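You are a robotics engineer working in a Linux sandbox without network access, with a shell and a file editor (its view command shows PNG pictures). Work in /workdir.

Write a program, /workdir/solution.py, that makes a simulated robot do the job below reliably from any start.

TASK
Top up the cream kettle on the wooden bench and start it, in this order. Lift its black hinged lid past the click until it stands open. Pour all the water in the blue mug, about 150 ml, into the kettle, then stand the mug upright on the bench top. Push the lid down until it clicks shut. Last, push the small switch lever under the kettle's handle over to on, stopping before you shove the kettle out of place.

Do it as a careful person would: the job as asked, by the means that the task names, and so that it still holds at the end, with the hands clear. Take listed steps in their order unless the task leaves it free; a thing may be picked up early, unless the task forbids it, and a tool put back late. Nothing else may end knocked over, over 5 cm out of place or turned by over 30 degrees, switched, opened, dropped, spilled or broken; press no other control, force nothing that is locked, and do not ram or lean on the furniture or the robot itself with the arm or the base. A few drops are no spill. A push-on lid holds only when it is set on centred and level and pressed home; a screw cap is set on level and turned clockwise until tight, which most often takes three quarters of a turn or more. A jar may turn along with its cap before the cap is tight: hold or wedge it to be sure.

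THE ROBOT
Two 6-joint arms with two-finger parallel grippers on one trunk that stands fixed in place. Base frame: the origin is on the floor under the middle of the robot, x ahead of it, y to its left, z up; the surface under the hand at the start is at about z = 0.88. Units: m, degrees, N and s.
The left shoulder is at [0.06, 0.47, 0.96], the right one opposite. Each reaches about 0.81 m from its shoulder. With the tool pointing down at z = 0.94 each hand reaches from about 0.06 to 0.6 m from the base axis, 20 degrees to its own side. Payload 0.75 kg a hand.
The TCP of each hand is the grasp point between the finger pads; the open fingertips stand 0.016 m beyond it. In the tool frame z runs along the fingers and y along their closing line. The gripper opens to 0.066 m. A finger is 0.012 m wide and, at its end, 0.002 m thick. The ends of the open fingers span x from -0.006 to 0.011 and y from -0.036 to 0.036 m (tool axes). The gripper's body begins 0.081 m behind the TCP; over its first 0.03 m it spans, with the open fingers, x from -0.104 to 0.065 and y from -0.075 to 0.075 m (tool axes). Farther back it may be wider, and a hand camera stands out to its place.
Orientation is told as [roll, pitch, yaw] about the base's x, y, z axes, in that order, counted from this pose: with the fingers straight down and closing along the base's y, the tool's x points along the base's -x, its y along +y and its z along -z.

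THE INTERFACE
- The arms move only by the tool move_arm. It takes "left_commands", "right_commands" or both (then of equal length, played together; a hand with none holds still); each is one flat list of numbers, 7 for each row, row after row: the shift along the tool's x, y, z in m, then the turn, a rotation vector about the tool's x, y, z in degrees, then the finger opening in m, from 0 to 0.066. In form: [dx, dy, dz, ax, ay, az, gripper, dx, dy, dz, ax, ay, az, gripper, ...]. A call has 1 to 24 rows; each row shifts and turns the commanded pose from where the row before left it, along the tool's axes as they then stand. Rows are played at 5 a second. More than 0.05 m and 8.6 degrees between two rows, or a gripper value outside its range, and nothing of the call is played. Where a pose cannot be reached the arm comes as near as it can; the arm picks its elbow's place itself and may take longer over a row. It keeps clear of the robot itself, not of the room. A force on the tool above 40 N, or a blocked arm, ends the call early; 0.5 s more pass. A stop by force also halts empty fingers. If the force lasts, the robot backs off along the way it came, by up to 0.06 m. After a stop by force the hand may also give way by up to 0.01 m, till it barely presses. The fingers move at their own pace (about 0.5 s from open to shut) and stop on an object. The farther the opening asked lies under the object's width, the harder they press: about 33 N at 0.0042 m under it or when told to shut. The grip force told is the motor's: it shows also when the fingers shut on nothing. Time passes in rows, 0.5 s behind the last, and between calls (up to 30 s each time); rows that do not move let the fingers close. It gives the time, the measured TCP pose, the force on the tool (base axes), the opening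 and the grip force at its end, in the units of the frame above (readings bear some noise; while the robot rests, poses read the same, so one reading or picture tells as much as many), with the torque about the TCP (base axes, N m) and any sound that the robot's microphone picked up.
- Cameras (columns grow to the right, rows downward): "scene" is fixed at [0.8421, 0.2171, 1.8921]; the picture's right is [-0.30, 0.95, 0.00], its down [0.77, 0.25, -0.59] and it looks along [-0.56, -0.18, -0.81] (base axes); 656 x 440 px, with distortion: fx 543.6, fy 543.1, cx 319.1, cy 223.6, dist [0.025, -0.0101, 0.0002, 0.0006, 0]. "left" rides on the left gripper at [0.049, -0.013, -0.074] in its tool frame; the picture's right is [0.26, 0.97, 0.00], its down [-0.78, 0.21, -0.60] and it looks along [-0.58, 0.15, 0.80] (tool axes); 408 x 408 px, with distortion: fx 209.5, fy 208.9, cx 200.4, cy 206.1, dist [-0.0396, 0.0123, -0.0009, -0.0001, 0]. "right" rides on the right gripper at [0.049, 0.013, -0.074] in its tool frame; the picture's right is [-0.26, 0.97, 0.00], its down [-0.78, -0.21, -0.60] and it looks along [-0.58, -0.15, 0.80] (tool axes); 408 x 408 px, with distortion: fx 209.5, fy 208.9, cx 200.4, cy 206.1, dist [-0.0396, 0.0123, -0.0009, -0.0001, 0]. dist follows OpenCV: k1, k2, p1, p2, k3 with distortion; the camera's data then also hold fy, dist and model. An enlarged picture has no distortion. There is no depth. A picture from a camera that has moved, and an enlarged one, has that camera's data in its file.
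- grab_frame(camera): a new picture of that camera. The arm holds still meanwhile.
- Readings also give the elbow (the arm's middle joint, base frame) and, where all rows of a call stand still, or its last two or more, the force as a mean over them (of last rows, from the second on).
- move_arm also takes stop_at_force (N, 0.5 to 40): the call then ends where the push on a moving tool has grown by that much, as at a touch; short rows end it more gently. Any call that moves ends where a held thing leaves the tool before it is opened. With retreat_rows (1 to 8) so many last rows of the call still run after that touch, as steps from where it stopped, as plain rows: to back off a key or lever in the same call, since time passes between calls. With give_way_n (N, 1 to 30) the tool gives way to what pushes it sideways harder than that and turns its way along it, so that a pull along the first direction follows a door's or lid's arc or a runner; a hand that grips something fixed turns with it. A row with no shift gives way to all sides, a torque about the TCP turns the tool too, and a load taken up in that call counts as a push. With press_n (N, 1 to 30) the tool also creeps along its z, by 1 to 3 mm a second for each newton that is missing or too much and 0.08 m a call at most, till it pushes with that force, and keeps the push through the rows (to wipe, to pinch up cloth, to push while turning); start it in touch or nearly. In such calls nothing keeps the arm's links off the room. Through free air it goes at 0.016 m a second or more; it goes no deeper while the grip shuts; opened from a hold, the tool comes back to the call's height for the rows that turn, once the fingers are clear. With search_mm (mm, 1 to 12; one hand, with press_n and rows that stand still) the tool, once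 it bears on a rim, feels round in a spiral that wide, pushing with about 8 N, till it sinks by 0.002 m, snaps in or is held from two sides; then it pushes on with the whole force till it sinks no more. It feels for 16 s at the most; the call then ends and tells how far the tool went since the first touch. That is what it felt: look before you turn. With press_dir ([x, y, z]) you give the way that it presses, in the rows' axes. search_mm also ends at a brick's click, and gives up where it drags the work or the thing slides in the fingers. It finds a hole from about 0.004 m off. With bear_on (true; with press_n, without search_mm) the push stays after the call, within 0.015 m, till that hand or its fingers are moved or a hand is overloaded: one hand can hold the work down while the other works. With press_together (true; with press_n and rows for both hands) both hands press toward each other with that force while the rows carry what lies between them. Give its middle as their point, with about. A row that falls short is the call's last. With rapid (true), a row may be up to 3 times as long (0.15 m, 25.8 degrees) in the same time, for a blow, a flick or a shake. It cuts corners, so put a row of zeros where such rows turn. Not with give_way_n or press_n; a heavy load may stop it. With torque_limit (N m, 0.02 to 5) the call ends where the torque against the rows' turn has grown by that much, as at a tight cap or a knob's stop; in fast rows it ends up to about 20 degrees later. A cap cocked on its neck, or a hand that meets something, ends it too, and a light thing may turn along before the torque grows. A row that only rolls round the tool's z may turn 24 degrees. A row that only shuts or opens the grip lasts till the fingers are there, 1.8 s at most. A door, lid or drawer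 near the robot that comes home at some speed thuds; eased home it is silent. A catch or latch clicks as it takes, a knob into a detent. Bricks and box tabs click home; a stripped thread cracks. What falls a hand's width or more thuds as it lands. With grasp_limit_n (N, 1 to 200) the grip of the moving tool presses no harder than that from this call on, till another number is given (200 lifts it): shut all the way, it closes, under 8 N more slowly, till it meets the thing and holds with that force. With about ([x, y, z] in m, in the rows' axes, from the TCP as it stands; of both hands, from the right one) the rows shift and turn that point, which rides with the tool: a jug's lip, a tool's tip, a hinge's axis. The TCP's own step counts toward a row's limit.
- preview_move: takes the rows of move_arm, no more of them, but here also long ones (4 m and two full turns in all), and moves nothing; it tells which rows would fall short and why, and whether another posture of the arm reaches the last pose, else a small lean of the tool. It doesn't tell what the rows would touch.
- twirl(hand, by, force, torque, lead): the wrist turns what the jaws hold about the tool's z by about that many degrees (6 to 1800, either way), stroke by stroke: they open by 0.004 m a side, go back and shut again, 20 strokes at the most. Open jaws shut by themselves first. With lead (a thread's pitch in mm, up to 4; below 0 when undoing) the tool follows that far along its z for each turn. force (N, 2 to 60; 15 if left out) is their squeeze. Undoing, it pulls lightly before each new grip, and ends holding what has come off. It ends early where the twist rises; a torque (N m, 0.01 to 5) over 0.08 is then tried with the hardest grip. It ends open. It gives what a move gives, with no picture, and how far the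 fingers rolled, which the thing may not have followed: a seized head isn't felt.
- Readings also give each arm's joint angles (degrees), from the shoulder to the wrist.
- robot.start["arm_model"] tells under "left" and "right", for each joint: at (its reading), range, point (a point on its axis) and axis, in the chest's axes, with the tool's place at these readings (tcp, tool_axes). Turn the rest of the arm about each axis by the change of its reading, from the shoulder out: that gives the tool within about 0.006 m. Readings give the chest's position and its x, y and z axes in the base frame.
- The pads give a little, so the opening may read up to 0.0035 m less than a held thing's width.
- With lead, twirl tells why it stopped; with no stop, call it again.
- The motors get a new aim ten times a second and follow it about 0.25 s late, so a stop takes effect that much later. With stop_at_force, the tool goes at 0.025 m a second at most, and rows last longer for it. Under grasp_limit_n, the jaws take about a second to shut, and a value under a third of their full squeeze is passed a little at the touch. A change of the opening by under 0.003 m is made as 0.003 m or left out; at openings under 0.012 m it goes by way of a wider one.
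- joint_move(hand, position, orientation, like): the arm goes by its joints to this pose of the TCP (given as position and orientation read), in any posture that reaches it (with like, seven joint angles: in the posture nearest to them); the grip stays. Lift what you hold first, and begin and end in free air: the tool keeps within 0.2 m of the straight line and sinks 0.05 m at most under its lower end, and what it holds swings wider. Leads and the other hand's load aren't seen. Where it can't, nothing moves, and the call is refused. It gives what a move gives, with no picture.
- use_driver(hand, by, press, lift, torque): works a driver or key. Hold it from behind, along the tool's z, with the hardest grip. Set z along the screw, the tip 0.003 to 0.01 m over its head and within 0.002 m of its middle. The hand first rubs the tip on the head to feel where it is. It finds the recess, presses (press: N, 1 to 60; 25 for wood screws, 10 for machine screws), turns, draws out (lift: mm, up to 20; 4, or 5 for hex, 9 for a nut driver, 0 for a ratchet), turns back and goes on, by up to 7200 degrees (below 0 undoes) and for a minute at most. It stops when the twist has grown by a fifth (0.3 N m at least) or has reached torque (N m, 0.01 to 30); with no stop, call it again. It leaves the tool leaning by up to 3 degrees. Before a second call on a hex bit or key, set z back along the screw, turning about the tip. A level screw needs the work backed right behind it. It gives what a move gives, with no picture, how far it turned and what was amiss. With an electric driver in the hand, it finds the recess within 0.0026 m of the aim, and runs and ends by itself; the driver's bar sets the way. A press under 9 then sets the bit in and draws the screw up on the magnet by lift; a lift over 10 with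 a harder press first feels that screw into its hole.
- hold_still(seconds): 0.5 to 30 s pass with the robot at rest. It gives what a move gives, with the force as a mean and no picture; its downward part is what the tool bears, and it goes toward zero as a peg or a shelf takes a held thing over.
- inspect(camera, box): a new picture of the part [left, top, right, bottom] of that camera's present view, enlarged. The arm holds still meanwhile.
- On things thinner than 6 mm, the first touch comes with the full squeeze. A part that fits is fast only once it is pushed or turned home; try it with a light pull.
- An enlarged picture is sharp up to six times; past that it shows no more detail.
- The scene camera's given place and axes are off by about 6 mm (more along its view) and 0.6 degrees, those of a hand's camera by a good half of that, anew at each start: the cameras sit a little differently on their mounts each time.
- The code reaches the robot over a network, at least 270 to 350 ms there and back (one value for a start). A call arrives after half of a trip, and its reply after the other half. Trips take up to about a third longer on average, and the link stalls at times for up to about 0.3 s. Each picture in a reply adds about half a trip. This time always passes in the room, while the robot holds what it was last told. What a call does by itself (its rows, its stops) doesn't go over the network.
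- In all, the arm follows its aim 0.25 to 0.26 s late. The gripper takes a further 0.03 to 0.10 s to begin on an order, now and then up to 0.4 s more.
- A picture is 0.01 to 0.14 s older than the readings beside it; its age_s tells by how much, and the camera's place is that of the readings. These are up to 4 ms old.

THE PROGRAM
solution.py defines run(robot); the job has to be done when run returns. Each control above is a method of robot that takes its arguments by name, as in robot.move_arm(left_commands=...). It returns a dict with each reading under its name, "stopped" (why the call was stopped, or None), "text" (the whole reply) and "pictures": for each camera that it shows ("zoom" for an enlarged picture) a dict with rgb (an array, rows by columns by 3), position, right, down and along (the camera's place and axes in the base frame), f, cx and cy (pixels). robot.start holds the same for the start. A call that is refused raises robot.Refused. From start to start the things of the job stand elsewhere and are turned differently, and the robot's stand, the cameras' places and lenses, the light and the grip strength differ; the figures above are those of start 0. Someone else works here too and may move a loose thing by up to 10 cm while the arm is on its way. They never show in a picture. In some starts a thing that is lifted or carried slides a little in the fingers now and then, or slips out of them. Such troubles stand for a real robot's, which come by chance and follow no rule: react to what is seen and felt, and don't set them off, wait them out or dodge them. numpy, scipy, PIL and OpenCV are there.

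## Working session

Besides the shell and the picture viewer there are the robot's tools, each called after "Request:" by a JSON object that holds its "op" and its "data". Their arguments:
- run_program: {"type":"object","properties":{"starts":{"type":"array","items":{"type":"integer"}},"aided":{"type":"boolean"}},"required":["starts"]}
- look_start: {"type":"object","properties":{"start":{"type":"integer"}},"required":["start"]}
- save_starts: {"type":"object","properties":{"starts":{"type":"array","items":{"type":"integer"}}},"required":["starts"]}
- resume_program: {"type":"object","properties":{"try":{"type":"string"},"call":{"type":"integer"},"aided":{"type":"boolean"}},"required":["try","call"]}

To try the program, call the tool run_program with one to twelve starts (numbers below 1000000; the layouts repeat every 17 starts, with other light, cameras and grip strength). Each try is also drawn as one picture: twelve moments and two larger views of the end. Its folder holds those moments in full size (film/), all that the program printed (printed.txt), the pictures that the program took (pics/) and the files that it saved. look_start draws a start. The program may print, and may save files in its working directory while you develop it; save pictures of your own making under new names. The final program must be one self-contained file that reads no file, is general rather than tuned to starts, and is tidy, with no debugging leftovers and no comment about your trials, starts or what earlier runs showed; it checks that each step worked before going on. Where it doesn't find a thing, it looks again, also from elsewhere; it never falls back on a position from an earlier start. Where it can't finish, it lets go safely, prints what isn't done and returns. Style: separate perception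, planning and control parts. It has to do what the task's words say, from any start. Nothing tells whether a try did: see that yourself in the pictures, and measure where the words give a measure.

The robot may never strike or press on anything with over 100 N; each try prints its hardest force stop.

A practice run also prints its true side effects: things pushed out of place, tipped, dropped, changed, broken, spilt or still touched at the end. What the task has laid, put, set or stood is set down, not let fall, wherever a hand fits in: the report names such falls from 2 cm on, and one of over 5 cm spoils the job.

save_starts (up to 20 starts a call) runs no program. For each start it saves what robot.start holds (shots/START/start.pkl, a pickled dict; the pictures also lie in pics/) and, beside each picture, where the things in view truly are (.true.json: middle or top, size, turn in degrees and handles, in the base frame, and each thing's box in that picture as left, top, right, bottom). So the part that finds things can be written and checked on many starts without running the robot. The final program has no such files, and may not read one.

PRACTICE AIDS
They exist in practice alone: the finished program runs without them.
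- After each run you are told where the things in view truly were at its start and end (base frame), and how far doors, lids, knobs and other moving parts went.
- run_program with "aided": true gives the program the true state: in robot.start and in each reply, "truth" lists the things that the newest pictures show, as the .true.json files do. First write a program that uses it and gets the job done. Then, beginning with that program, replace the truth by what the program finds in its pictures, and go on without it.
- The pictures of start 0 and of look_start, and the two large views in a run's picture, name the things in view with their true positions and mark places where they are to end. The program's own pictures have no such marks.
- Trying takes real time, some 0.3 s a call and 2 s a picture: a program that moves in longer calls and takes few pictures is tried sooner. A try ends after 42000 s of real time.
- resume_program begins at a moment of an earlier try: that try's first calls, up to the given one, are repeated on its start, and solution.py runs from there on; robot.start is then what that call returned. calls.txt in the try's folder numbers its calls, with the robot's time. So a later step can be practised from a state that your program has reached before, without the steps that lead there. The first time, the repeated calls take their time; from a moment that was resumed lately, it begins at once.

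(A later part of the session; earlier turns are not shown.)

View /workdir/tmp/m0.png

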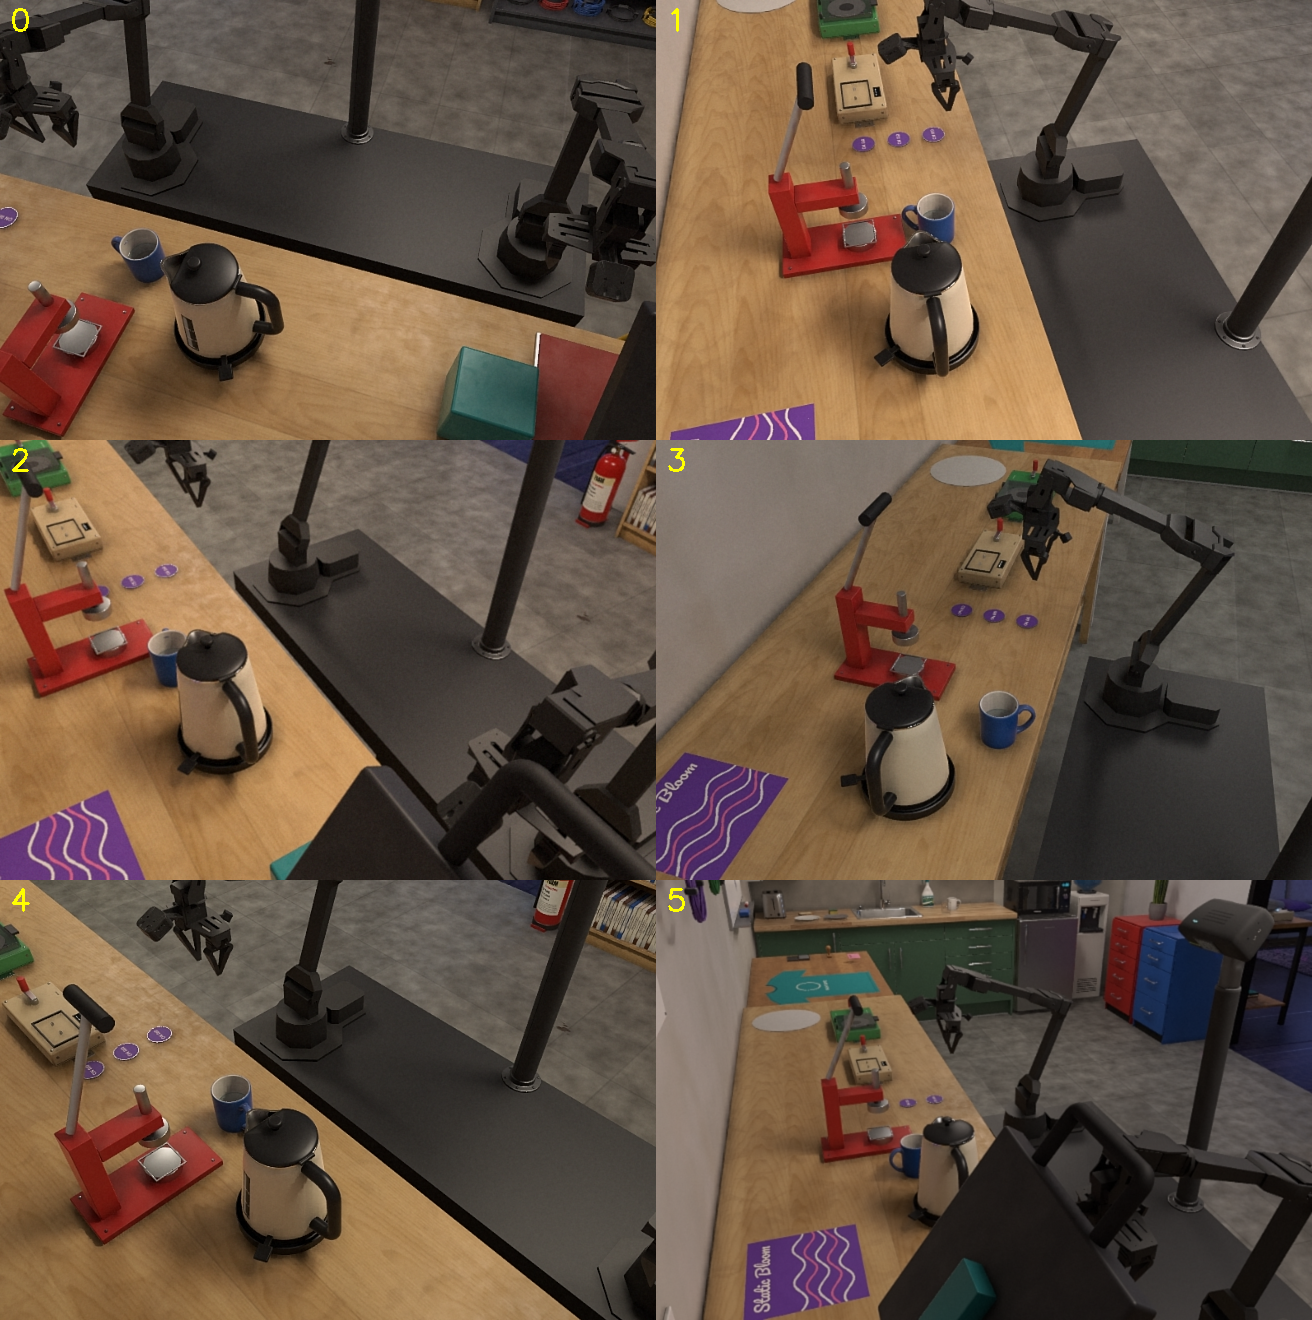

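View /workdir/tmp/m1.png

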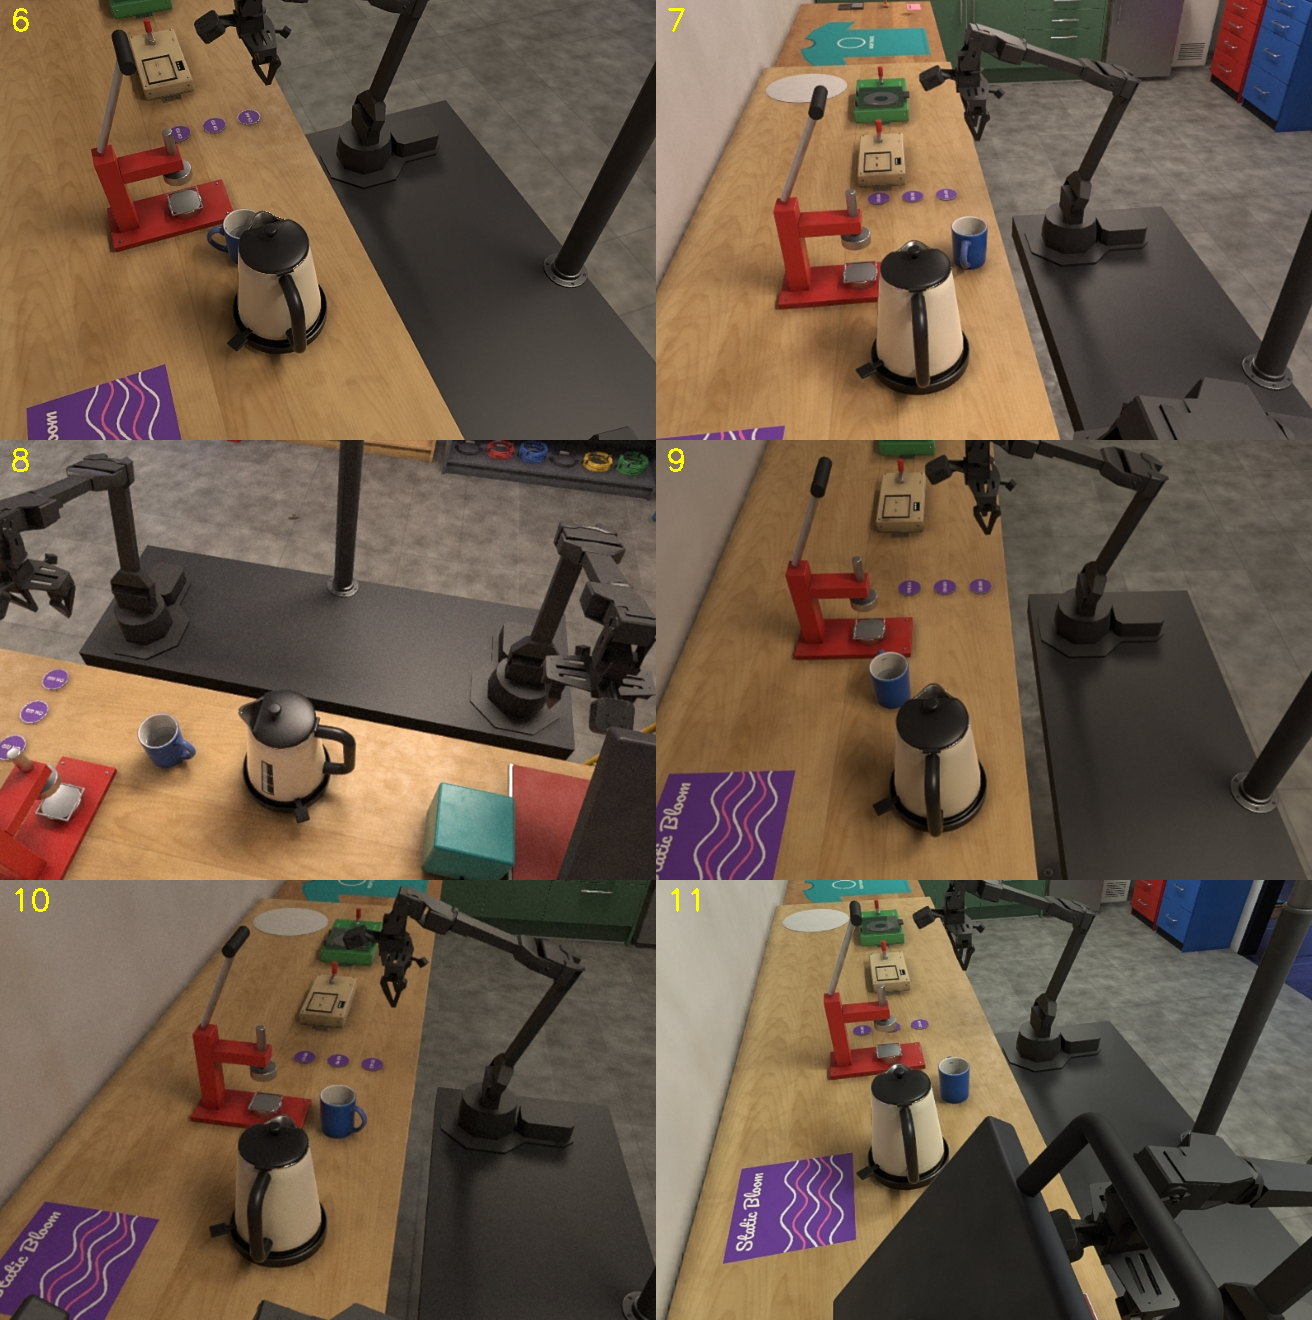

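View /workdir/tmp/m2.png

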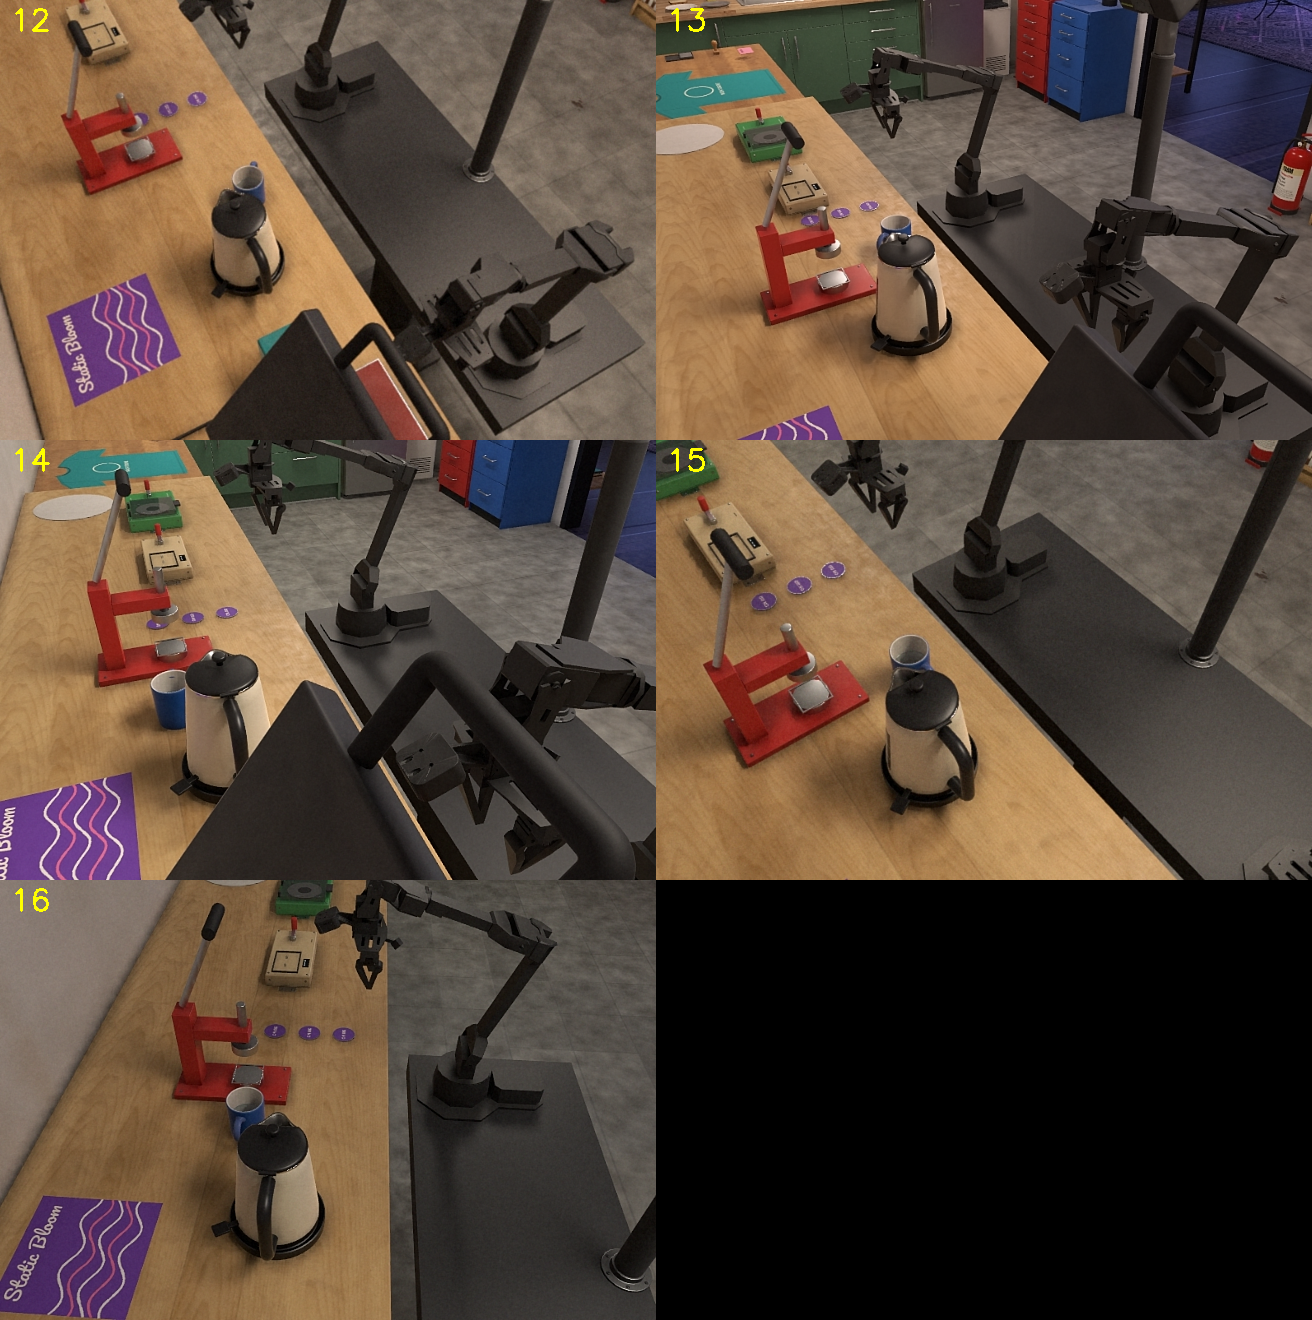

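```bash
cd /workdir; python3 -c "
import json
for i in range(17):
    T={}
    oth=[]
    for c in ['scene','left','right']:
        for t in json.load(open(f'shots/{i}/pics/000_{c}.true.json'))['things']:
            T.setdefault(t['name'],t)
    print('==',i)
    for n in ['kettle','kettle lid','kettle switch','mug']:
        t=T.get(n); 
        if t: print('  ',{k:v for k,v in t.items() if k not in ('box','moves','tilt')})
    print('   others',[(n,t.get('centre',t.get('top'))) for n,t in T.items() if n not in ['kettle','kettle lid','kettle switch','mug']])
"
```

```text
== 0
   {'name': 'kettle', 'centre': [0.45, -0.077, 0.994], 'size': [0.219, 0.156, 0.196], 'yaw': 90.0, 'foot_top_z': [0.896, 1.092], 'handles': [[0.45, 0.017, 1.009]]}
   {'name': 'kettle lid', 'centre': [0.449, -0.105, 1.095], 'handles': [[0.45, -0.121, 1.118]], 'axis': [-1.0, 0.0, 0.0], 'pivot': [0.45, -0.046, 1.095], 'now': -0.0, 'shut_open': [0.0, 82.0]}
   {'name': 'kettle switch', 'centre': [0.547, -0.053, 0.918], 'handles': [[0.551, -0.05, 0.922]], 'axis': [-0.5, 0.87, 0.0], 'pivot': [0.513, -0.072, 0.918], 'now': -0.0, 'shut_open': [0.0, 14.0]}
   {'name': 'mug', 'centre': [0.369, -0.327, 0.927], 'size': [0.116, 0.078, 0.095], 'yaw': -95.0, 'foot_top_z': [0.88, 0.975], 'handles': [[0.364, -0.38, 0.935]]}
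   others [('merchandise bench', [0.615, -0.4, 0.88]), ('heat press heat knob', [0.4, 0.427, 0.932]), ('badge press ram', [0.565, -0.35, 1.027]), ('heat press lid', [0.579, 0.65, 1.217]), ('badge press lever', [0.621, -0.35, 1.255]), ('badge blank', [0.35, -0.688, 0.882])]
== 1
   {'name': 'kettle', 'centre': [0.4, -0.067, 0.994], 'size': [0.219, 0.156, 0.196], 'yaw': 90.0, 'foot_top_z': [0.896, 1.092], 'handles': [[0.4, 0.027, 1.009]]}
   {'name': 'kettle lid', 'centre': [0.399, -0.095, 1.095], 'handles': [[0.4, -0.111, 1.118]], 'axis': [-1.0, 0.0, 0.0], 'pivot': [0.4, -0.036, 1.095], 'now': -0.0, 'shut_open': [0.0, 82.0]}
   {'name': 'kettle switch', 'centre': [0.497, -0.043, 0.918], 'handles': [[0.501, -0.04, 0.922]], 'axis': [-0.5, 0.87, 0.0], 'pivot': [0.463, -0.062, 0.918], 'now': -0.0, 'shut_open': [0.0, 14.0]}
   {'name': 'mug', 'centre': [0.366, -0.346, 0.927], 'size': [0.116, 0.078, 0.095], 'yaw': -22.0, 'foot_top_z': [0.88, 0.975], 'handles': [[0.415, -0.366, 0.935]]}
   others [('merchandise bench', [0.565, -0.4, 0.88]), ('heat press heat knob', [0.35, 0.427, 0.932]), ('heat press power switch', [0.356, 0.377, 0.934]), ('badge press ram', [0.515, -0.35, 1.027]), ('heat press lid', [0.529, 0.65, 1.217]), ('badge press lever', [0.571, -0.35, 1.255]), ('badge blank', [0.3, -0.678, 0.882])]
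== 2
   {'name': 'kettle', 'centre': [0.45, -0.018, 0.994], 'size': [0.219, 0.156, 0.196], 'yaw': 90.0, 'foot_top_z': [0.896, 1.092], 'handles': [[0.45, 0.076, 1.009]]}
   {'name': 'kettle lid', 'centre': [0.449, -0.046, 1.095], 'handles': [[0.45, -0.062, 1.118]], 'axis': [-1.0, 0.0, 0.0], 'pivot': [0.45, 0.013, 1.095], 'now': -0.0, 'shut_open': [0.0, 82.0]}
   {'name': 'kettle switch', 'centre': [0.547, 0.006, 0.918], 'handles': [[0.551, 0.009, 0.922]], 'axis': [-0.5, 0.87, 0.0], 'pivot': [0.513, -0.013, 0.918], 'now': -0.0, 'shut_open': [0.0, 14.0]}
   {'name': 'mug', 'centre': [0.468, -0.273, 0.927], 'size': [0.116, 0.078, 0.095], 'yaw': -104.0, 'foot_top_z': [0.88, 0.975], 'handles': [[0.455, -0.325, 0.935]]}
   others [('merchandise bench', [0.615, -0.45, 0.88]), ('heat press heat knob', [0.4, 0.377, 0.932]), ('badge press ram', [0.565, -0.4, 1.027]), ('heat press lid', [0.579, 0.6, 1.217]), ('badge blank', [0.35, -0.629, 0.882]), ('badge press lever', [0.621, -0.4, 1.255])]
== 3
   {'name': 'kettle', 'centre': [0.45, -0.028, 0.994], 'size': [0.219, 0.156, 0.196], 'yaw': 90.0, 'foot_top_z': [0.896, 1.092], 'handles': [[0.45, 0.066, 1.009]]}
   {'name': 'kettle lid', 'centre': [0.449, -0.056, 1.095], 'handles': [[0.45, -0.072, 1.118]], 'axis': [-1.0, 0.0, 0.0], 'pivot': [0.45, 0.003, 1.095], 'now': -0.0, 'shut_open': [0.0, 82.0]}
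   {'name': 'kettle switch', 'centre': [0.547, -0.004, 0.918], 'handles': [[0.551, -0.001, 0.922]], 'axis': [-0.5, 0.87, 0.0], 'pivot': [0.513, -0.023, 0.918], 'now': -0.0, 'shut_open': [0.0, 14.0]}
   {'name': 'mug', 'centre': [0.298, -0.232, 0.927], 'size': [0.116, 0.078, 0.095], 'yaw': -158.0, 'foot_top_z': [0.88, 0.975], 'handles': [[0.249, -0.252, 0.935]]}
   others [('merchandise bench', [0.615, -0.4, 0.88]), ('heat press heat knob', [0.4, 0.427, 0.932]), ('badge press ram', [0.565, -0.35, 1.027]), ('badge blank', [0.35, -0.639, 0.882]), ('heat press lid', [0.579, 0.65, 1.217]), ('badge press lever', [0.621, -0.35, 1.255])]
== 4
   {'name': 'kettle', 'centre': [0.45, -0.045, 0.994], 'size': [0.219, 0.156, 0.196], 'yaw': 90.0, 'foot_top_z': [0.896, 1.092], 'handles': [[0.45, 0.049, 1.009]]}
   {'name': 'kettle lid', 'centre': [0.449, -0.073, 1.095], 'handles': [[0.45, -0.089, 1.118]], 'axis': [-1.0, 0.0, 0.0], 'pivot': [0.45, -0.014, 1.095], 'now': -0.0, 'shut_open': [0.0, 82.0]}
   {'name': 'kettle switch', 'centre': [0.547, -0.021, 0.918], 'handles': [[0.551, -0.018, 0.922]], 'axis': [-0.5, 0.87, 0.0], 'pivot': [0.513, -0.04, 0.918], 'now': -0.0, 'shut_open': [0.0, 14.0]}
   {'name': 'mug', 'centre': [0.383, -0.299, 0.927], 'size': [0.116, 0.078, 0.095], 'yaw': 86.0, 'foot_top_z': [0.88, 0.975], 'handles': [[0.387, -0.246, 0.935]]}
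   others [('merchandise bench', [0.615, -0.35, 0.88]), ('heat press heat knob', [0.4, 0.477, 0.932]), ('heat press power switch', [0.406, 0.427, 0.934]), ('badge blank', [0.35, -0.656, 0.882]), ('badge press ram', [0.565, -0.3, 1.027]), ('heat press lid', [0.579, 0.7, 1.217]), ('badge press lever', [0.621, -0.3, 1.255])]
== 5
   {'name': 'kettle', 'centre': [0.4, -0.067, 0.994], 'size': [0.219, 0.156, 0.196], 'yaw': 90.0, 'foot_top_z': [0.896, 1.092], 'handles': [[0.4, 0.027, 1.009]]}
   {'name': 'kettle lid', 'centre': [0.399, -0.095, 1.095], 'handles': [[0.4, -0.111, 1.118]], 'axis': [-1.0, 0.0, 0.0], 'pivot': [0.4, -0.036, 1.095], 'now': -0.0, 'shut_open': [0.0, 82.0]}
   {'name': 'kettle switch', 'centre': [0.497, -0.043, 0.918], 'handles': [[0.501, -0.04, 0.922]], 'axis': [-0.5, 0.87, 0.0], 'pivot': [0.463, -0.062, 0.918], 'now': -0.0, 'shut_open': [0.0, 14.0]}
   {'name': 'mug', 'centre': [0.463, -0.272, 0.927], 'size': [0.116, 0.078, 0.095], 'yaw': 11.0, 'foot_top_z': [0.88, 0.975], 'handles': [[0.515, -0.262, 0.935]]}
   others [('merchandise bench', [0.565, -0.5, 0.88]), ('heat press lid', [0.529, 0.55, 1.217]), ('badge press ram', [0.515, -0.45, 1.027]), ('heat press heat knob', [0.35, 0.327, 0.932]), ('badge press lever', [0.571, -0.45, 1.255]), ('heat press power switch', [0.356, 0.277, 0.934]), ('badge blank', [0.3, -0.678, 0.882])]
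== 6
   {'name': 'kettle', 'centre': [0.4, -0.051, 0.994], 'size': [0.219, 0.156, 0.196], 'yaw': 90.0, 'foot_top_z': [0.896, 1.092], 'handles': [[0.4, 0.043, 1.009]]}
   {'name': 'kettle lid', 'centre': [0.399, -0.079, 1.095], 'handles': [[0.4, -0.095, 1.118]], 'axis': [-1.0, 0.0, 0.0], 'pivot': [0.4, -0.02, 1.095], 'now': -0.0, 'shut_open': [0.0, 82.0]}
   {'name': 'kettle switch', 'centre': [0.497, -0.027, 0.918], 'handles': [[0.501, -0.024, 0.922]], 'axis': [-0.5, 0.87, 0.0], 'pivot': [0.463, -0.046, 0.918], 'now': -0.0, 'shut_open': [0.0, 14.0]}
   {'name': 'mug', 'centre': [0.438, -0.25, 0.927], 'size': [0.116, 0.078, 0.095], 'yaw': -15.0, 'foot_top_z': [0.88, 0.975], 'handles': [[0.49, -0.263, 0.935]]}
   others [('merchandise bench', [0.565, -0.45, 0.88]), ('heat press heat knob', [0.35, 0.377, 0.932]), ('badge press ram', [0.515, -0.4, 1.027]), ('heat press lid', [0.529, 0.6, 1.217]), ('heat press power switch', [0.356, 0.327, 0.934]), ('badge press lever', [0.571, -0.4, 1.255]), ('badge blank', [0.3, -0.662, 0.882])]
== 7
   {'name': 'kettle', 'centre': [0.45, -0.043, 0.994], 'size': [0.219, 0.156, 0.196], 'yaw': 90.0, 'foot_top_z': [0.896, 1.092], 'handles': [[0.45, 0.051, 1.009]]}
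   {'name': 'kettle lid', 'centre': [0.449, -0.071, 1.095], 'handles': [[0.45, -0.087, 1.118]], 'axis': [-1.0, 0.0, 0.0], 'pivot': [0.45, -0.012, 1.095], 'now': -0.0, 'shut_open': [0.0, 82.0]}
   {'name': 'kettle switch', 'centre': [0.547, -0.019, 0.918], 'handles': [[0.551, -0.016, 0.922]], 'axis': [-0.5, 0.87, 0.0], 'pivot': [0.513, -0.038, 0.918], 'now': -0.0, 'shut_open': [0.0, 14.0]}
   {'name': 'mug', 'centre': [0.329, -0.343, 0.927], 'size': [0.116, 0.078, 0.095], 'yaw': 73.0, 'foot_top_z': [0.88, 0.975], 'handles': [[0.345, -0.292, 0.935]]}
   others [('merchandise bench', [0.615, -0.35, 0.88]), ('heat press heat knob', [0.4, 0.477, 0.932]), ('heat press power switch', [0.406, 0.427, 0.934]), ('badge blank', [0.35, -0.654, 0.882]), ('badge press ram', [0.565, -0.3, 1.027]), ('heat press lid', [0.579, 0.7, 1.217]), ('badge press lever', [0.621, -0.3, 1.255])]
== 8
   {'name': 'kettle', 'centre': [0.392, 0.031, 0.994], 'size': [0.219, 0.156, 0.196], 'yaw': 90.0, 'foot_top_z': [0.896, 1.092], 'handles': [[0.392, 0.125, 1.009]]}
   {'name': 'kettle lid', 'centre': [0.391, 0.003, 1.095], 'handles': [[0.392, -0.013, 1.118]], 'axis': [-1.0, 0.0, 0.0], 'pivot': [0.392, 0.062, 1.095], 'now': -0.0, 'shut_open': [0.0, 82.0]}
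   {'name': 'kettle switch', 'centre': [0.489, 0.055, 0.918], 'handles': [[0.493, 0.058, 0.922]], 'axis': [-0.5, 0.87, 0.0], 'pivot': [0.455, 0.036, 0.918], 'now': -0.0, 'shut_open': [0.0, 14.0]}
   {'name': 'mug', 'centre': [0.411, -0.237, 0.927], 'size': [0.116, 0.078, 0.095], 'yaw': 80.0, 'foot_top_z': [0.88, 0.975], 'handles': [[0.42, -0.185, 0.935]]}
   others [('merchandise bench', [0.615, -0.45, 0.88]), ('badge blank', [0.292, -0.58, 0.882]), ('badge press ram', [0.565, -0.4, 1.027]), ('heat press lid', [0.579, 0.6, 1.217]), ('badge press lever', [0.621, -0.4, 1.255])]
== 9
   {'name': 'kettle', 'centre': [0.404, 0.031, 0.994], 'size': [0.219, 0.156, 0.196], 'yaw': 90.0, 'foot_top_z': [0.896, 1.092], 'handles': [[0.404, 0.125, 1.009]]}
   {'name': 'kettle lid', 'centre': [0.403, 0.003, 1.095], 'handles': [[0.404, -0.013, 1.118]], 'axis': [-1.0, 0.0, 0.0], 'pivot': [0.404, 0.062, 1.095], 'now': -0.0, 'shut_open': [0.0, 82.0]}
   {'name': 'kettle switch', 'centre': [0.501, 0.055, 0.918], 'handles': [[0.505, 0.058, 0.922]], 'axis': [-0.5, 0.87, 0.0], 'pivot': [0.467, 0.036, 0.918], 'now': -0.0, 'shut_open': [0.0, 14.0]}
   {'name': 'mug', 'centre': [0.51, -0.246, 0.927], 'size': [0.116, 0.078, 0.095], 'yaw': -68.0, 'foot_top_z': [0.88, 0.975], 'handles': [[0.529, -0.295, 0.935]]}
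   others [('merchandise bench', [0.615, -0.45, 0.88]), ('heat press heat knob', [0.4, 0.377, 0.932]), ('heat press power switch', [0.406, 0.327, 0.934]), ('badge blank', [0.304, -0.58, 0.882]), ('badge press ram', [0.565, -0.4, 1.027]), ('heat press lid', [0.579, 0.6, 1.217]), ('badge press lever', [0.621, -0.4, 1.255])]
== 10
   {'name': 'kettle', 'centre': [0.45, 0.009, 0.994], 'size': [0.219, 0.156, 0.196], 'yaw': 90.0, 'foot_top_z': [0.896, 1.092], 'handles': [[0.45, 0.103, 1.009]]}
   {'name': 'kettle lid', 'centre': [0.449, -0.019, 1.095], 'handles': [[0.45, -0.035, 1.118]], 'axis': [-1.0, 0.0, 0.0], 'pivot': [0.45, 0.04, 1.095], 'now': -0.0, 'shut_open': [0.0, 82.0]}
   {'name': 'kettle switch', 'centre': [0.547, 0.033, 0.918], 'handles': [[0.551, 0.036, 0.922]], 'axis': [-0.5, 0.87, 0.0], 'pivot': [0.513, 0.014, 0.918], 'now': -0.0, 'shut_open': [0.0, 14.0]}
   {'name': 'mug', 'centre': [0.378, -0.323, 0.927], 'size': [0.116, 0.078, 0.095], 'yaw': 154.0, 'foot_top_z': [0.88, 0.975], 'handles': [[0.33, -0.299, 0.935]]}
   others [('merchandise bench', [0.615, -0.4, 0.88]), ('heat press heat knob', [0.4, 0.427, 0.932]), ('badge blank', [0.35, -0.602, 0.882]), ('badge press ram', [0.565, -0.35, 1.027]), ('heat press lid', [0.579, 0.65, 1.217]), ('badge press lever', [0.621, -0.35, 1.255])]
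== 11
   {'name': 'kettle', 'centre': [0.505, -0.019, 0.994], 'size': [0.219, 0.156, 0.196], 'yaw': 90.0, 'foot_top_z': [0.896, 1.092], 'handles': [[0.505, 0.075, 1.009]]}
   {'name': 'kettle lid', 'centre': [0.504, -0.047, 1.095], 'handles': [[0.505, -0.063, 1.118]], 'axis': [-1.0, 0.0, 0.0], 'pivot': [0.505, 0.012, 1.095], 'now': -0.0, 'shut_open': [0.0, 82.0]}
   {'name': 'kettle switch', 'centre': [0.602, 0.005, 0.918], 'handles': [[0.606, 0.008, 0.922]], 'axis': [-0.5, 0.87, 0.0], 'pivot': [0.568, -0.014, 0.918], 'now': -0.0, 'shut_open': [0.0, 14.0]}
   {'name': 'mug', 'centre': [0.362, -0.275, 0.927], 'size': [0.116, 0.078, 0.095], 'yaw': -89.0, 'foot_top_z': [0.88, 0.975], 'handles': [[0.363, -0.328, 0.935]]}
   others [('merchandise bench', [0.565, -0.5, 0.88]), ('heat press lid', [0.529, 0.55, 1.217]), ('badge press ram', [0.515, -0.45, 1.027]), ('heat press heat knob', [0.35, 0.327, 0.932]), ('badge press lever', [0.571, -0.45, 1.255]), ('heat press power switch', [0.356, 0.277, 0.934]), ('badge blank', [0.405, -0.63, 0.882])]
== 12
   {'name': 'kettle', 'centre': [0.5, 0.026, 0.994], 'size': [0.219, 0.156, 0.196], 'yaw': 90.0, 'foot_top_z': [0.896, 1.092], 'handles': [[0.5, 0.12, 1.009]]}
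   {'name': 'kettle lid', 'centre': [0.499, -0.001, 1.095], 'handles': [[0.5, -0.018, 1.118]], 'axis': [-1.0, 0.0, 0.0], 'pivot': [0.5, 0.057, 1.095], 'now': -0.0, 'shut_open': [0.0, 82.0]}
   {'name': 'kettle switch', 'centre': [0.597, 0.05, 0.918], 'handles': [[0.601, 0.053, 0.922]], 'axis': [-0.5, 0.87, 0.0], 'pivot': [0.563, 0.031, 0.918], 'now': -0.0, 'shut_open': [0.0, 14.0]}
   {'name': 'mug', 'centre': [0.401, -0.192, 0.927], 'size': [0.116, 0.078, 0.095], 'yaw': -127.0, 'foot_top_z': [0.88, 0.975], 'handles': [[0.369, -0.235, 0.935]]}
   others [('merchandise bench', [0.665, -0.5, 0.88]), ('badge blank', [0.4, -0.585, 0.882]), ('badge press ram', [0.615, -0.45, 1.027]), ('heat press lid', [0.629, 0.55, 1.217]), ('badge press lever', [0.671, -0.45, 1.255])]
== 13
   {'name': 'kettle', 'centre': [0.45, 0.052, 0.994], 'size': [0.219, 0.156, 0.196], 'yaw': 90.0, 'foot_top_z': [0.896, 1.092], 'handles': [[0.45, 0.146, 1.009]]}
   {'name': 'kettle lid', 'centre': [0.449, 0.024, 1.095], 'handles': [[0.45, 0.008, 1.118]], 'axis': [-1.0, 0.0, 0.0], 'pivot': [0.45, 0.083, 1.095], 'now': -0.0, 'shut_open': [0.0, 82.0]}
   {'name': 'kettle switch', 'centre': [0.547, 0.076, 0.918], 'handles': [[0.551, 0.079, 0.922]], 'axis': [-0.5, 0.87, 0.0], 'pivot': [0.513, 0.057, 0.918], 'now': -0.0, 'shut_open': [0.0, 14.0]}
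   {'name': 'mug', 'centre': [0.38, -0.275, 0.927], 'size': [0.116, 0.078, 0.095], 'yaw': 29.0, 'foot_top_z': [0.88, 0.975], 'handles': [[0.427, -0.25, 0.935]]}
   others [('merchandise bench', [0.615, -0.25, 0.88]), ('heat press power switch', [0.406, 0.527, 0.934]), ('heat press heat knob', [0.4, 0.577, 0.932]), ('badge blank', [0.35, -0.559, 0.882]), ('badge press ram', [0.565, -0.2, 1.027]), ('heat press lid', [0.579, 0.8, 1.217]), ('badge press lever', [0.621, -0.2, 1.255])]
== 14
   {'name': 'kettle', 'centre': [0.502, 0.031, 0.994], 'size': [0.219, 0.156, 0.196], 'yaw': 90.0, 'foot_top_z': [0.896, 1.092], 'handles': [[0.502, 0.125, 1.009]]}
   {'name': 'kettle lid', 'centre': [0.501, 0.003, 1.095], 'handles': [[0.502, -0.013, 1.118]], 'axis': [-1.0, 0.0, 0.0], 'pivot': [0.502, 0.062, 1.095], 'now': -0.0, 'shut_open': [0.0, 82.0]}
   {'name': 'kettle switch', 'centre': [0.599, 0.055, 0.918], 'handles': [[0.603, 0.058, 0.922]], 'axis': [-0.5, 0.87, 0.0], 'pivot': [0.565, 0.036, 0.918], 'now': -0.0, 'shut_open': [0.0, 14.0]}
   {'name': 'mug', 'centre': [0.579, -0.194, 0.927], 'size': [0.116, 0.078, 0.095], 'yaw': -95.0, 'foot_top_z': [0.88, 0.975], 'handles': [[0.575, -0.247, 0.935]]}
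   others [('merchandise bench', [0.615, -0.45, 0.88]), ('badge press ram', [0.565, -0.4, 1.027]), ('heat press lid', [0.579, 0.6, 1.217]), ('badge blank', [0.402, -0.58, 0.882]), ('badge press lever', [0.621, -0.4, 1.255])]
== 15
   {'name': 'kettle', 'centre': [0.45, -0.067, 0.994], 'size': [0.219, 0.156, 0.196], 'yaw': 90.0, 'foot_top_z': [0.896, 1.092], 'handles': [[0.45, 0.027, 1.009]]}
   {'name': 'kettle lid', 'centre': [0.449, -0.095, 1.095], 'handles': [[0.45, -0.111, 1.118]], 'axis': [-1.0, 0.0, 0.0], 'pivot': [0.45, -0.036, 1.095], 'now': -0.0, 'shut_open': [0.0, 82.0]}
   {'name': 'kettle switch', 'centre': [0.547, -0.043, 0.918], 'handles': [[0.551, -0.04, 0.922]], 'axis': [-0.5, 0.87, 0.0], 'pivot': [0.513, -0.062, 0.918], 'now': -0.0, 'shut_open': [0.0, 14.0]}
   {'name': 'mug', 'centre': [0.365, -0.27, 0.927], 'size': [0.116, 0.078, 0.095], 'yaw': 100.0, 'foot_top_z': [0.88, 0.975], 'handles': [[0.355, -0.218, 0.935]]}
   others [('merchandise bench', [0.615, -0.4, 0.88]), ('heat press heat knob', [0.4, 0.427, 0.932]), ('heat press power switch', [0.406, 0.377, 0.934]), ('badge press ram', [0.565, -0.35, 1.027]), ('heat press lid', [0.579, 0.65, 1.217]), ('badge blank', [0.35, -0.678, 0.882]), ('badge press lever', [0.621, -0.35, 1.255])]
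== 16
   {'name': 'kettle', 'centre': [0.45, 0.0, 0.994], 'size': [0.219, 0.156, 0.196], 'yaw': 90.0, 'foot_top_z': [0.896, 1.092], 'handles': [[0.45, 0.094, 1.009]]}
   {'name': 'kettle lid', 'centre': [0.449, -0.028, 1.095], 'handles': [[0.45, -0.044, 1.118]], 'axis': [-1.0, 0.0, 0.0], 'pivot': [0.45, 0.03, 1.095], 'now': -0.0, 'shut_open': [0.0, 82.0]}
   {'name': 'kettle switch', 'centre': [0.547, 0.024, 0.918], 'handles': [[0.551, 0.027, 0.922]], 'axis': [-0.5, 0.87, 0.0], 'pivot': [0.513, 0.005, 0.918], 'now': -0.0, 'shut_open': [0.0, 14.0]}
   {'name': 'mug', 'centre': [0.546, -0.239, 0.927], 'size': [0.116, 0.078, 0.095], 'yaw': 83.0, 'foot_top_z': [0.88, 0.975], 'handles': [[0.552, -0.186, 0.935]]}
   others [('merchandise bench', [0.615, -0.45, 0.88]), ('badge press ram', [0.565, -0.4, 1.027]), ('heat press lid', [0.579, 0.6, 1.217]), ('badge blank', [0.35, -0.611, 0.882]), ('badge press lever', [0.621, -0.4, 1.255])]
```

```bash
mkdir -p /workdir/dev && cd /workdir/dev && cat > kin.py <<'EOF'
import numpy as np
from scipy.spatial.transform import Rotation as Rot
R0 = np.diag([-1.0, 1.0, -1.0])
def unit(v):
    v=np.asarray(v,float); return v/np.linalg.norm(v)
def rot(axis,deg): return Rot.from_rotvec(unit(axis)*np.radians(deg)).as_matrix()
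def ori_to_R(o): return Rot.from_euler('xyz',o,degrees=True).as_matrix()@R0
def R_to_ori(R): return Rot.from_matrix(R@R0.T).as_euler('xyz',degrees=True)
def tool_R(az,el,roll=0.0):
    """fingers point along azimuth az, el degrees below level; roll about the fingers"""
    return rot([0,0,1],az)@rot([0,1,0],el-90)@R0@rot([0,0,1],roll)
class Arm:
    def __init__(s,start,side):
        m=start['arm_model'][side]; s.idx=[0,1,3,4,5,6]
        c=np.array(start['chest position'])
        s.at=np.array(m['at'])[s.idx]; s.rng=np.array(m['range'])[s.idx]
        s.pt=np.array(m['point'])[s.idx]+c; s.ax=np.array([unit(m['axis'][i]) for i in s.idx])
        s.tcp=np.array(m['tcp'])+c; s.R=Rot.from_matrix(np.array(m['tool_axes']).T).as_matrix()
    def fk(s,q,full=False):
        R=np.eye(3); t=np.zeros(3); P=[];A=[]
        for i in range(6):
            P.append(R@s.pt[i]+t); A.append(R@s.ax[i])
            Ri=rot(s.ax[i],q[i]-s.at[i])
            t=t+R@(s.pt[i]-Ri@s.pt[i]); R=R@Ri
        if full: return R@s.tcp+t,R@s.R,np.array(P),np.array(A)
        return R@s.tcp+t,R@s.R
    def ik(s,p,R,q0):
        q=np.array(q0,float)
        for _ in range(60):
            pp,RR,P,A=s.fk(q,True)
            e=np.r_[p-pp,0.2*Rot.from_matrix(R@RR.T).as_rotvec()]
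            if np.linalg.norm(e)<1e-5: break
            J=np.vstack([np.cross(A,pp-P).T,0.2*A.T])
            dq=J.T@np.linalg.solve(J@J.T+1e-5*np.eye(6),e)
            dq*=min(1,0.3/np.abs(dq).max())
            q=np.clip(q+np.degrees(dq),s.rng[:,0],s.rng[:,1])
        return q,np.linalg.norm(e)
EOF
cat > /workdir/solution.py <<'EOF'
import numpy as np, pickle, os, sys, time
from scipy.spatial.transform import Rotation as Rot
R0 = np.diag([-1.0, 1.0, -1.0])
def unit(v):
    v=np.asarray(v,float); return v/np.linalg.norm(v)
def rot(axis,deg): return Rot.from_rotvec(unit(axis)*np.radians(deg)).as_matrix()
def ori_to_R(o): return Rot.from_euler('xyz',o,degrees=True).as_matrix()@R0
def R_to_ori(R): return Rot.from_matrix(R@R0.T).as_euler('xyz',degrees=True)
def tool_R(az,el,roll=0.0):
    return rot([0,0,1],az)@rot([0,1,0],el-90)@R0@rot([0,0,1],roll)
LOG=[]
class Hand:
    def __init__(s,robot,side):
        s.robot=robot; s.side=side; s.g=0.066
        s.p=np.array(robot.start[side+'_position']); s.R=ori_to_R(robot.start[side+'_orientation'])
    def goto(s,p,R,step=0.03,**kw):
        p=np.array(p,float)
        rv=Rot.from_matrix(s.R.T@R).as_rotvec()
        n=int(max(1,np.ceil(np.linalg.norm(p-s.p)/step),np.ceil(np.degrees(np.linalg.norm(rv))/7)))
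        rows=[]; Rc=s.R
        for i in range(n):
            rows.append(list(Rc.T@(p-s.p)/n)+list(np.degrees(rv)/n)+[s.g]); Rc=Rc@Rot.from_rotvec(rv/n).as_matrix()
        for i in range(0,n,24):
            r=s.robot.move_arm(**{s.side+'_commands':[float(x) for row in rows[i:i+24] for x in row]},**kw)
        s.p=p; s.R=R
        pm=np.array(r[s.side+'_position']); Rm=ori_to_R(r[s.side+'_orientation'])
        print('goto',np.round(p,4),'err mm',np.round((pm-p)*1000,1),'deg',np.round(np.degrees(Rot.from_matrix(Rm@R.T).as_rotvec()),1),'F',r[s.side+'_ft_force'],r[s.side+'_joint angles'],r['stopped'],list(r['pictures']),r['clock'])
        LOG.append(r)
        return r
def run(robot):
    print(os.getcwd(), os.listdir('.'), sys.version, os.path.exists('/workdir/dev'))
    T={t['name']:t for t in robot.start['truth']} if isinstance(robot.start['truth'],list) else None
    print(type(robot.start['truth']))
    k=np.array(T['kettle']['centre']); 
    b=T['kettle']['box']
    LOG.append(robot.inspect(camera='scene',box=[150,230,300,390]))
    LOG.append(robot.inspect(camera='scene',box=[100,215,180,295]))
    h=Hand(robot,'right')
    r=h.goto([0.33,-0.33,1.2],tool_R(40,80)); print(r['text'])
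    r=robot.grab_frame(camera='right'); LOG.append(r); print(r['text'], r.keys())
    h.goto([0.36,-0.25,1.2],tool_R(50,65))
    h.goto([0.41,-0.18,1.18],tool_R(55,55))
    LOG.append(robot.inspect(camera='right',box=[100,50,300,250]))
    h.goto([0.45,-0.18,1.16],tool_R(80,45))
    h.goto([0.45,-0.15,1.15],tool_R(90,45))
    h.goto([0.45,-0.15,1.15],tool_R(90,45))
    h.goto([0.33,-0.33,1.2],tool_R(40,80))
    h.goto([0.33,-0.34,1.06],tool_R(40,90))
    h.goto([0.33,-0.34,1.2],tool_R(40,80))
    pickle.dump(LOG,open('log.pkl','wb'))
EOF
```

```text
(no output)
```

Request:
{"op": "run_program", "data": {"starts": [0], "aided": true}}

```text
start 0: the program crashed; ended at 0 s after 0 calls; force stops 0; side effects: none; picture: runs/002_start0/film.png
truly, at the start (base frame, m): kettle lid middle [0.449, -0.105, 1.095], turned to -0.0 degrees (shut 0.0, open 82.0); mug middle [0.369, -0.327, 0.927], turned -95.0 degrees; kettle middle [0.45, -0.077, 0.994], turned 90.0 degrees; merchandise bench top [0.615, -0.4, 0.88], turned -90.0 degrees; kettle switch middle [0.547, -0.053, 0.918], turned to -0.0 degrees (shut 0.0, open 14.0); heat press heat knob middle [0.4, 0.427, 0.932], turned to 0.0 degrees (shut 0.0, open 270.0); badge press ram middle [0.565, -0.35, 1.027], slid to -0.0 (shut 0.0, open 0.078); heat press lid middle [0.579, 0.65, 1.217], turned to 55.0 degrees (shut -1.0, open 55.0); badge press lever middle [0.621, -0.35, 1.255], turned to -0.0 degrees (shut 0.0, open 60.0); badge blank middle [0.35, -0.688, 0.882], turned -90.0 degrees; badge blank middle [0.44, -0.688, 0.882], turned -90.0 degrees
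truly, at the end (base frame, m): kettle lid middle [0.449, -0.105, 1.095], turned to -0.0 degrees (shut 0.0, open 82.0); mug middle [0.369, -0.327, 0.927], turned -95.0 degrees; kettle middle [0.45, -0.077, 0.994], turned 90.0 degrees; merchandise bench top [0.615, -0.4, 0.88], turned -90.0 degrees; kettle switch middle [0.547, -0.053, 0.918], turned to -0.0 degrees (shut 0.0, open 14.0); heat press heat knob middle [0.4, 0.427, 0.932], turned to 0.0 degrees (shut 0.0, open 270.0); badge press ram middle [0.565, -0.35, 1.027], slid to -0.0 (shut 0.0, open 0.078); heat press lid middle [0.579, 0.65, 1.217], turned to 55.0 degrees (shut -1.0, open 55.0); badge press lever middle [0.621, -0.35, 1.255], turned to -0.0 degrees (shut 0.0, open 60.0); badge blank middle [0.35, -0.688, 0.882], turned -90.0 degrees; badge blank middle [0.44, -0.688, 0.882], turned -90.0 degrees
truly, parts that move: kettle lid turns from 0 (shut) to 82 (open) degrees: -0 at the start, -0 to -0 on the way, -0 at the end; kettle switch turns from 0 (shut) to 14 (open) degrees: -0 at the start, -0 to -0 on the way, -0 at the end; heat press heat knob turns from 0 (shut) to 270 (open) degrees: 0 at the start, 0 to 0 on the way, 0 at the end; badge press ram slides from 0 (shut) to 78 (open) mm: -0 at the start, -0 to -0 on the way, -0 at the end; heat press lid turns from -1 (shut) to 55 (open) degrees: 55 at the start, 55 to 55 on the way, 55 at the end; badge press lever turns from 0 (shut) to 60 (open) degrees: -0 at the start, -0 to -0 on the way, -0 at the end
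/workdir/runs/002_start0 ['.link', 'solution.py', 'printed.txt', 'pics'] 3.13.15 (main, Aug  5 2026, 12:25:43) [GCC 15.3.0] True
<class 'list'>
Traceback (most recent call last):
  File "solution.py", line 35, in run
    b=T['kettle']['box']
      ~~~~~~~~~~~^^^^^^^
KeyError: 'box'
```

```bash
cd /workdir; sed -i "/b=T\['kettle'\]\['box'\]/d" solution.py
```

```text
(no output)
```

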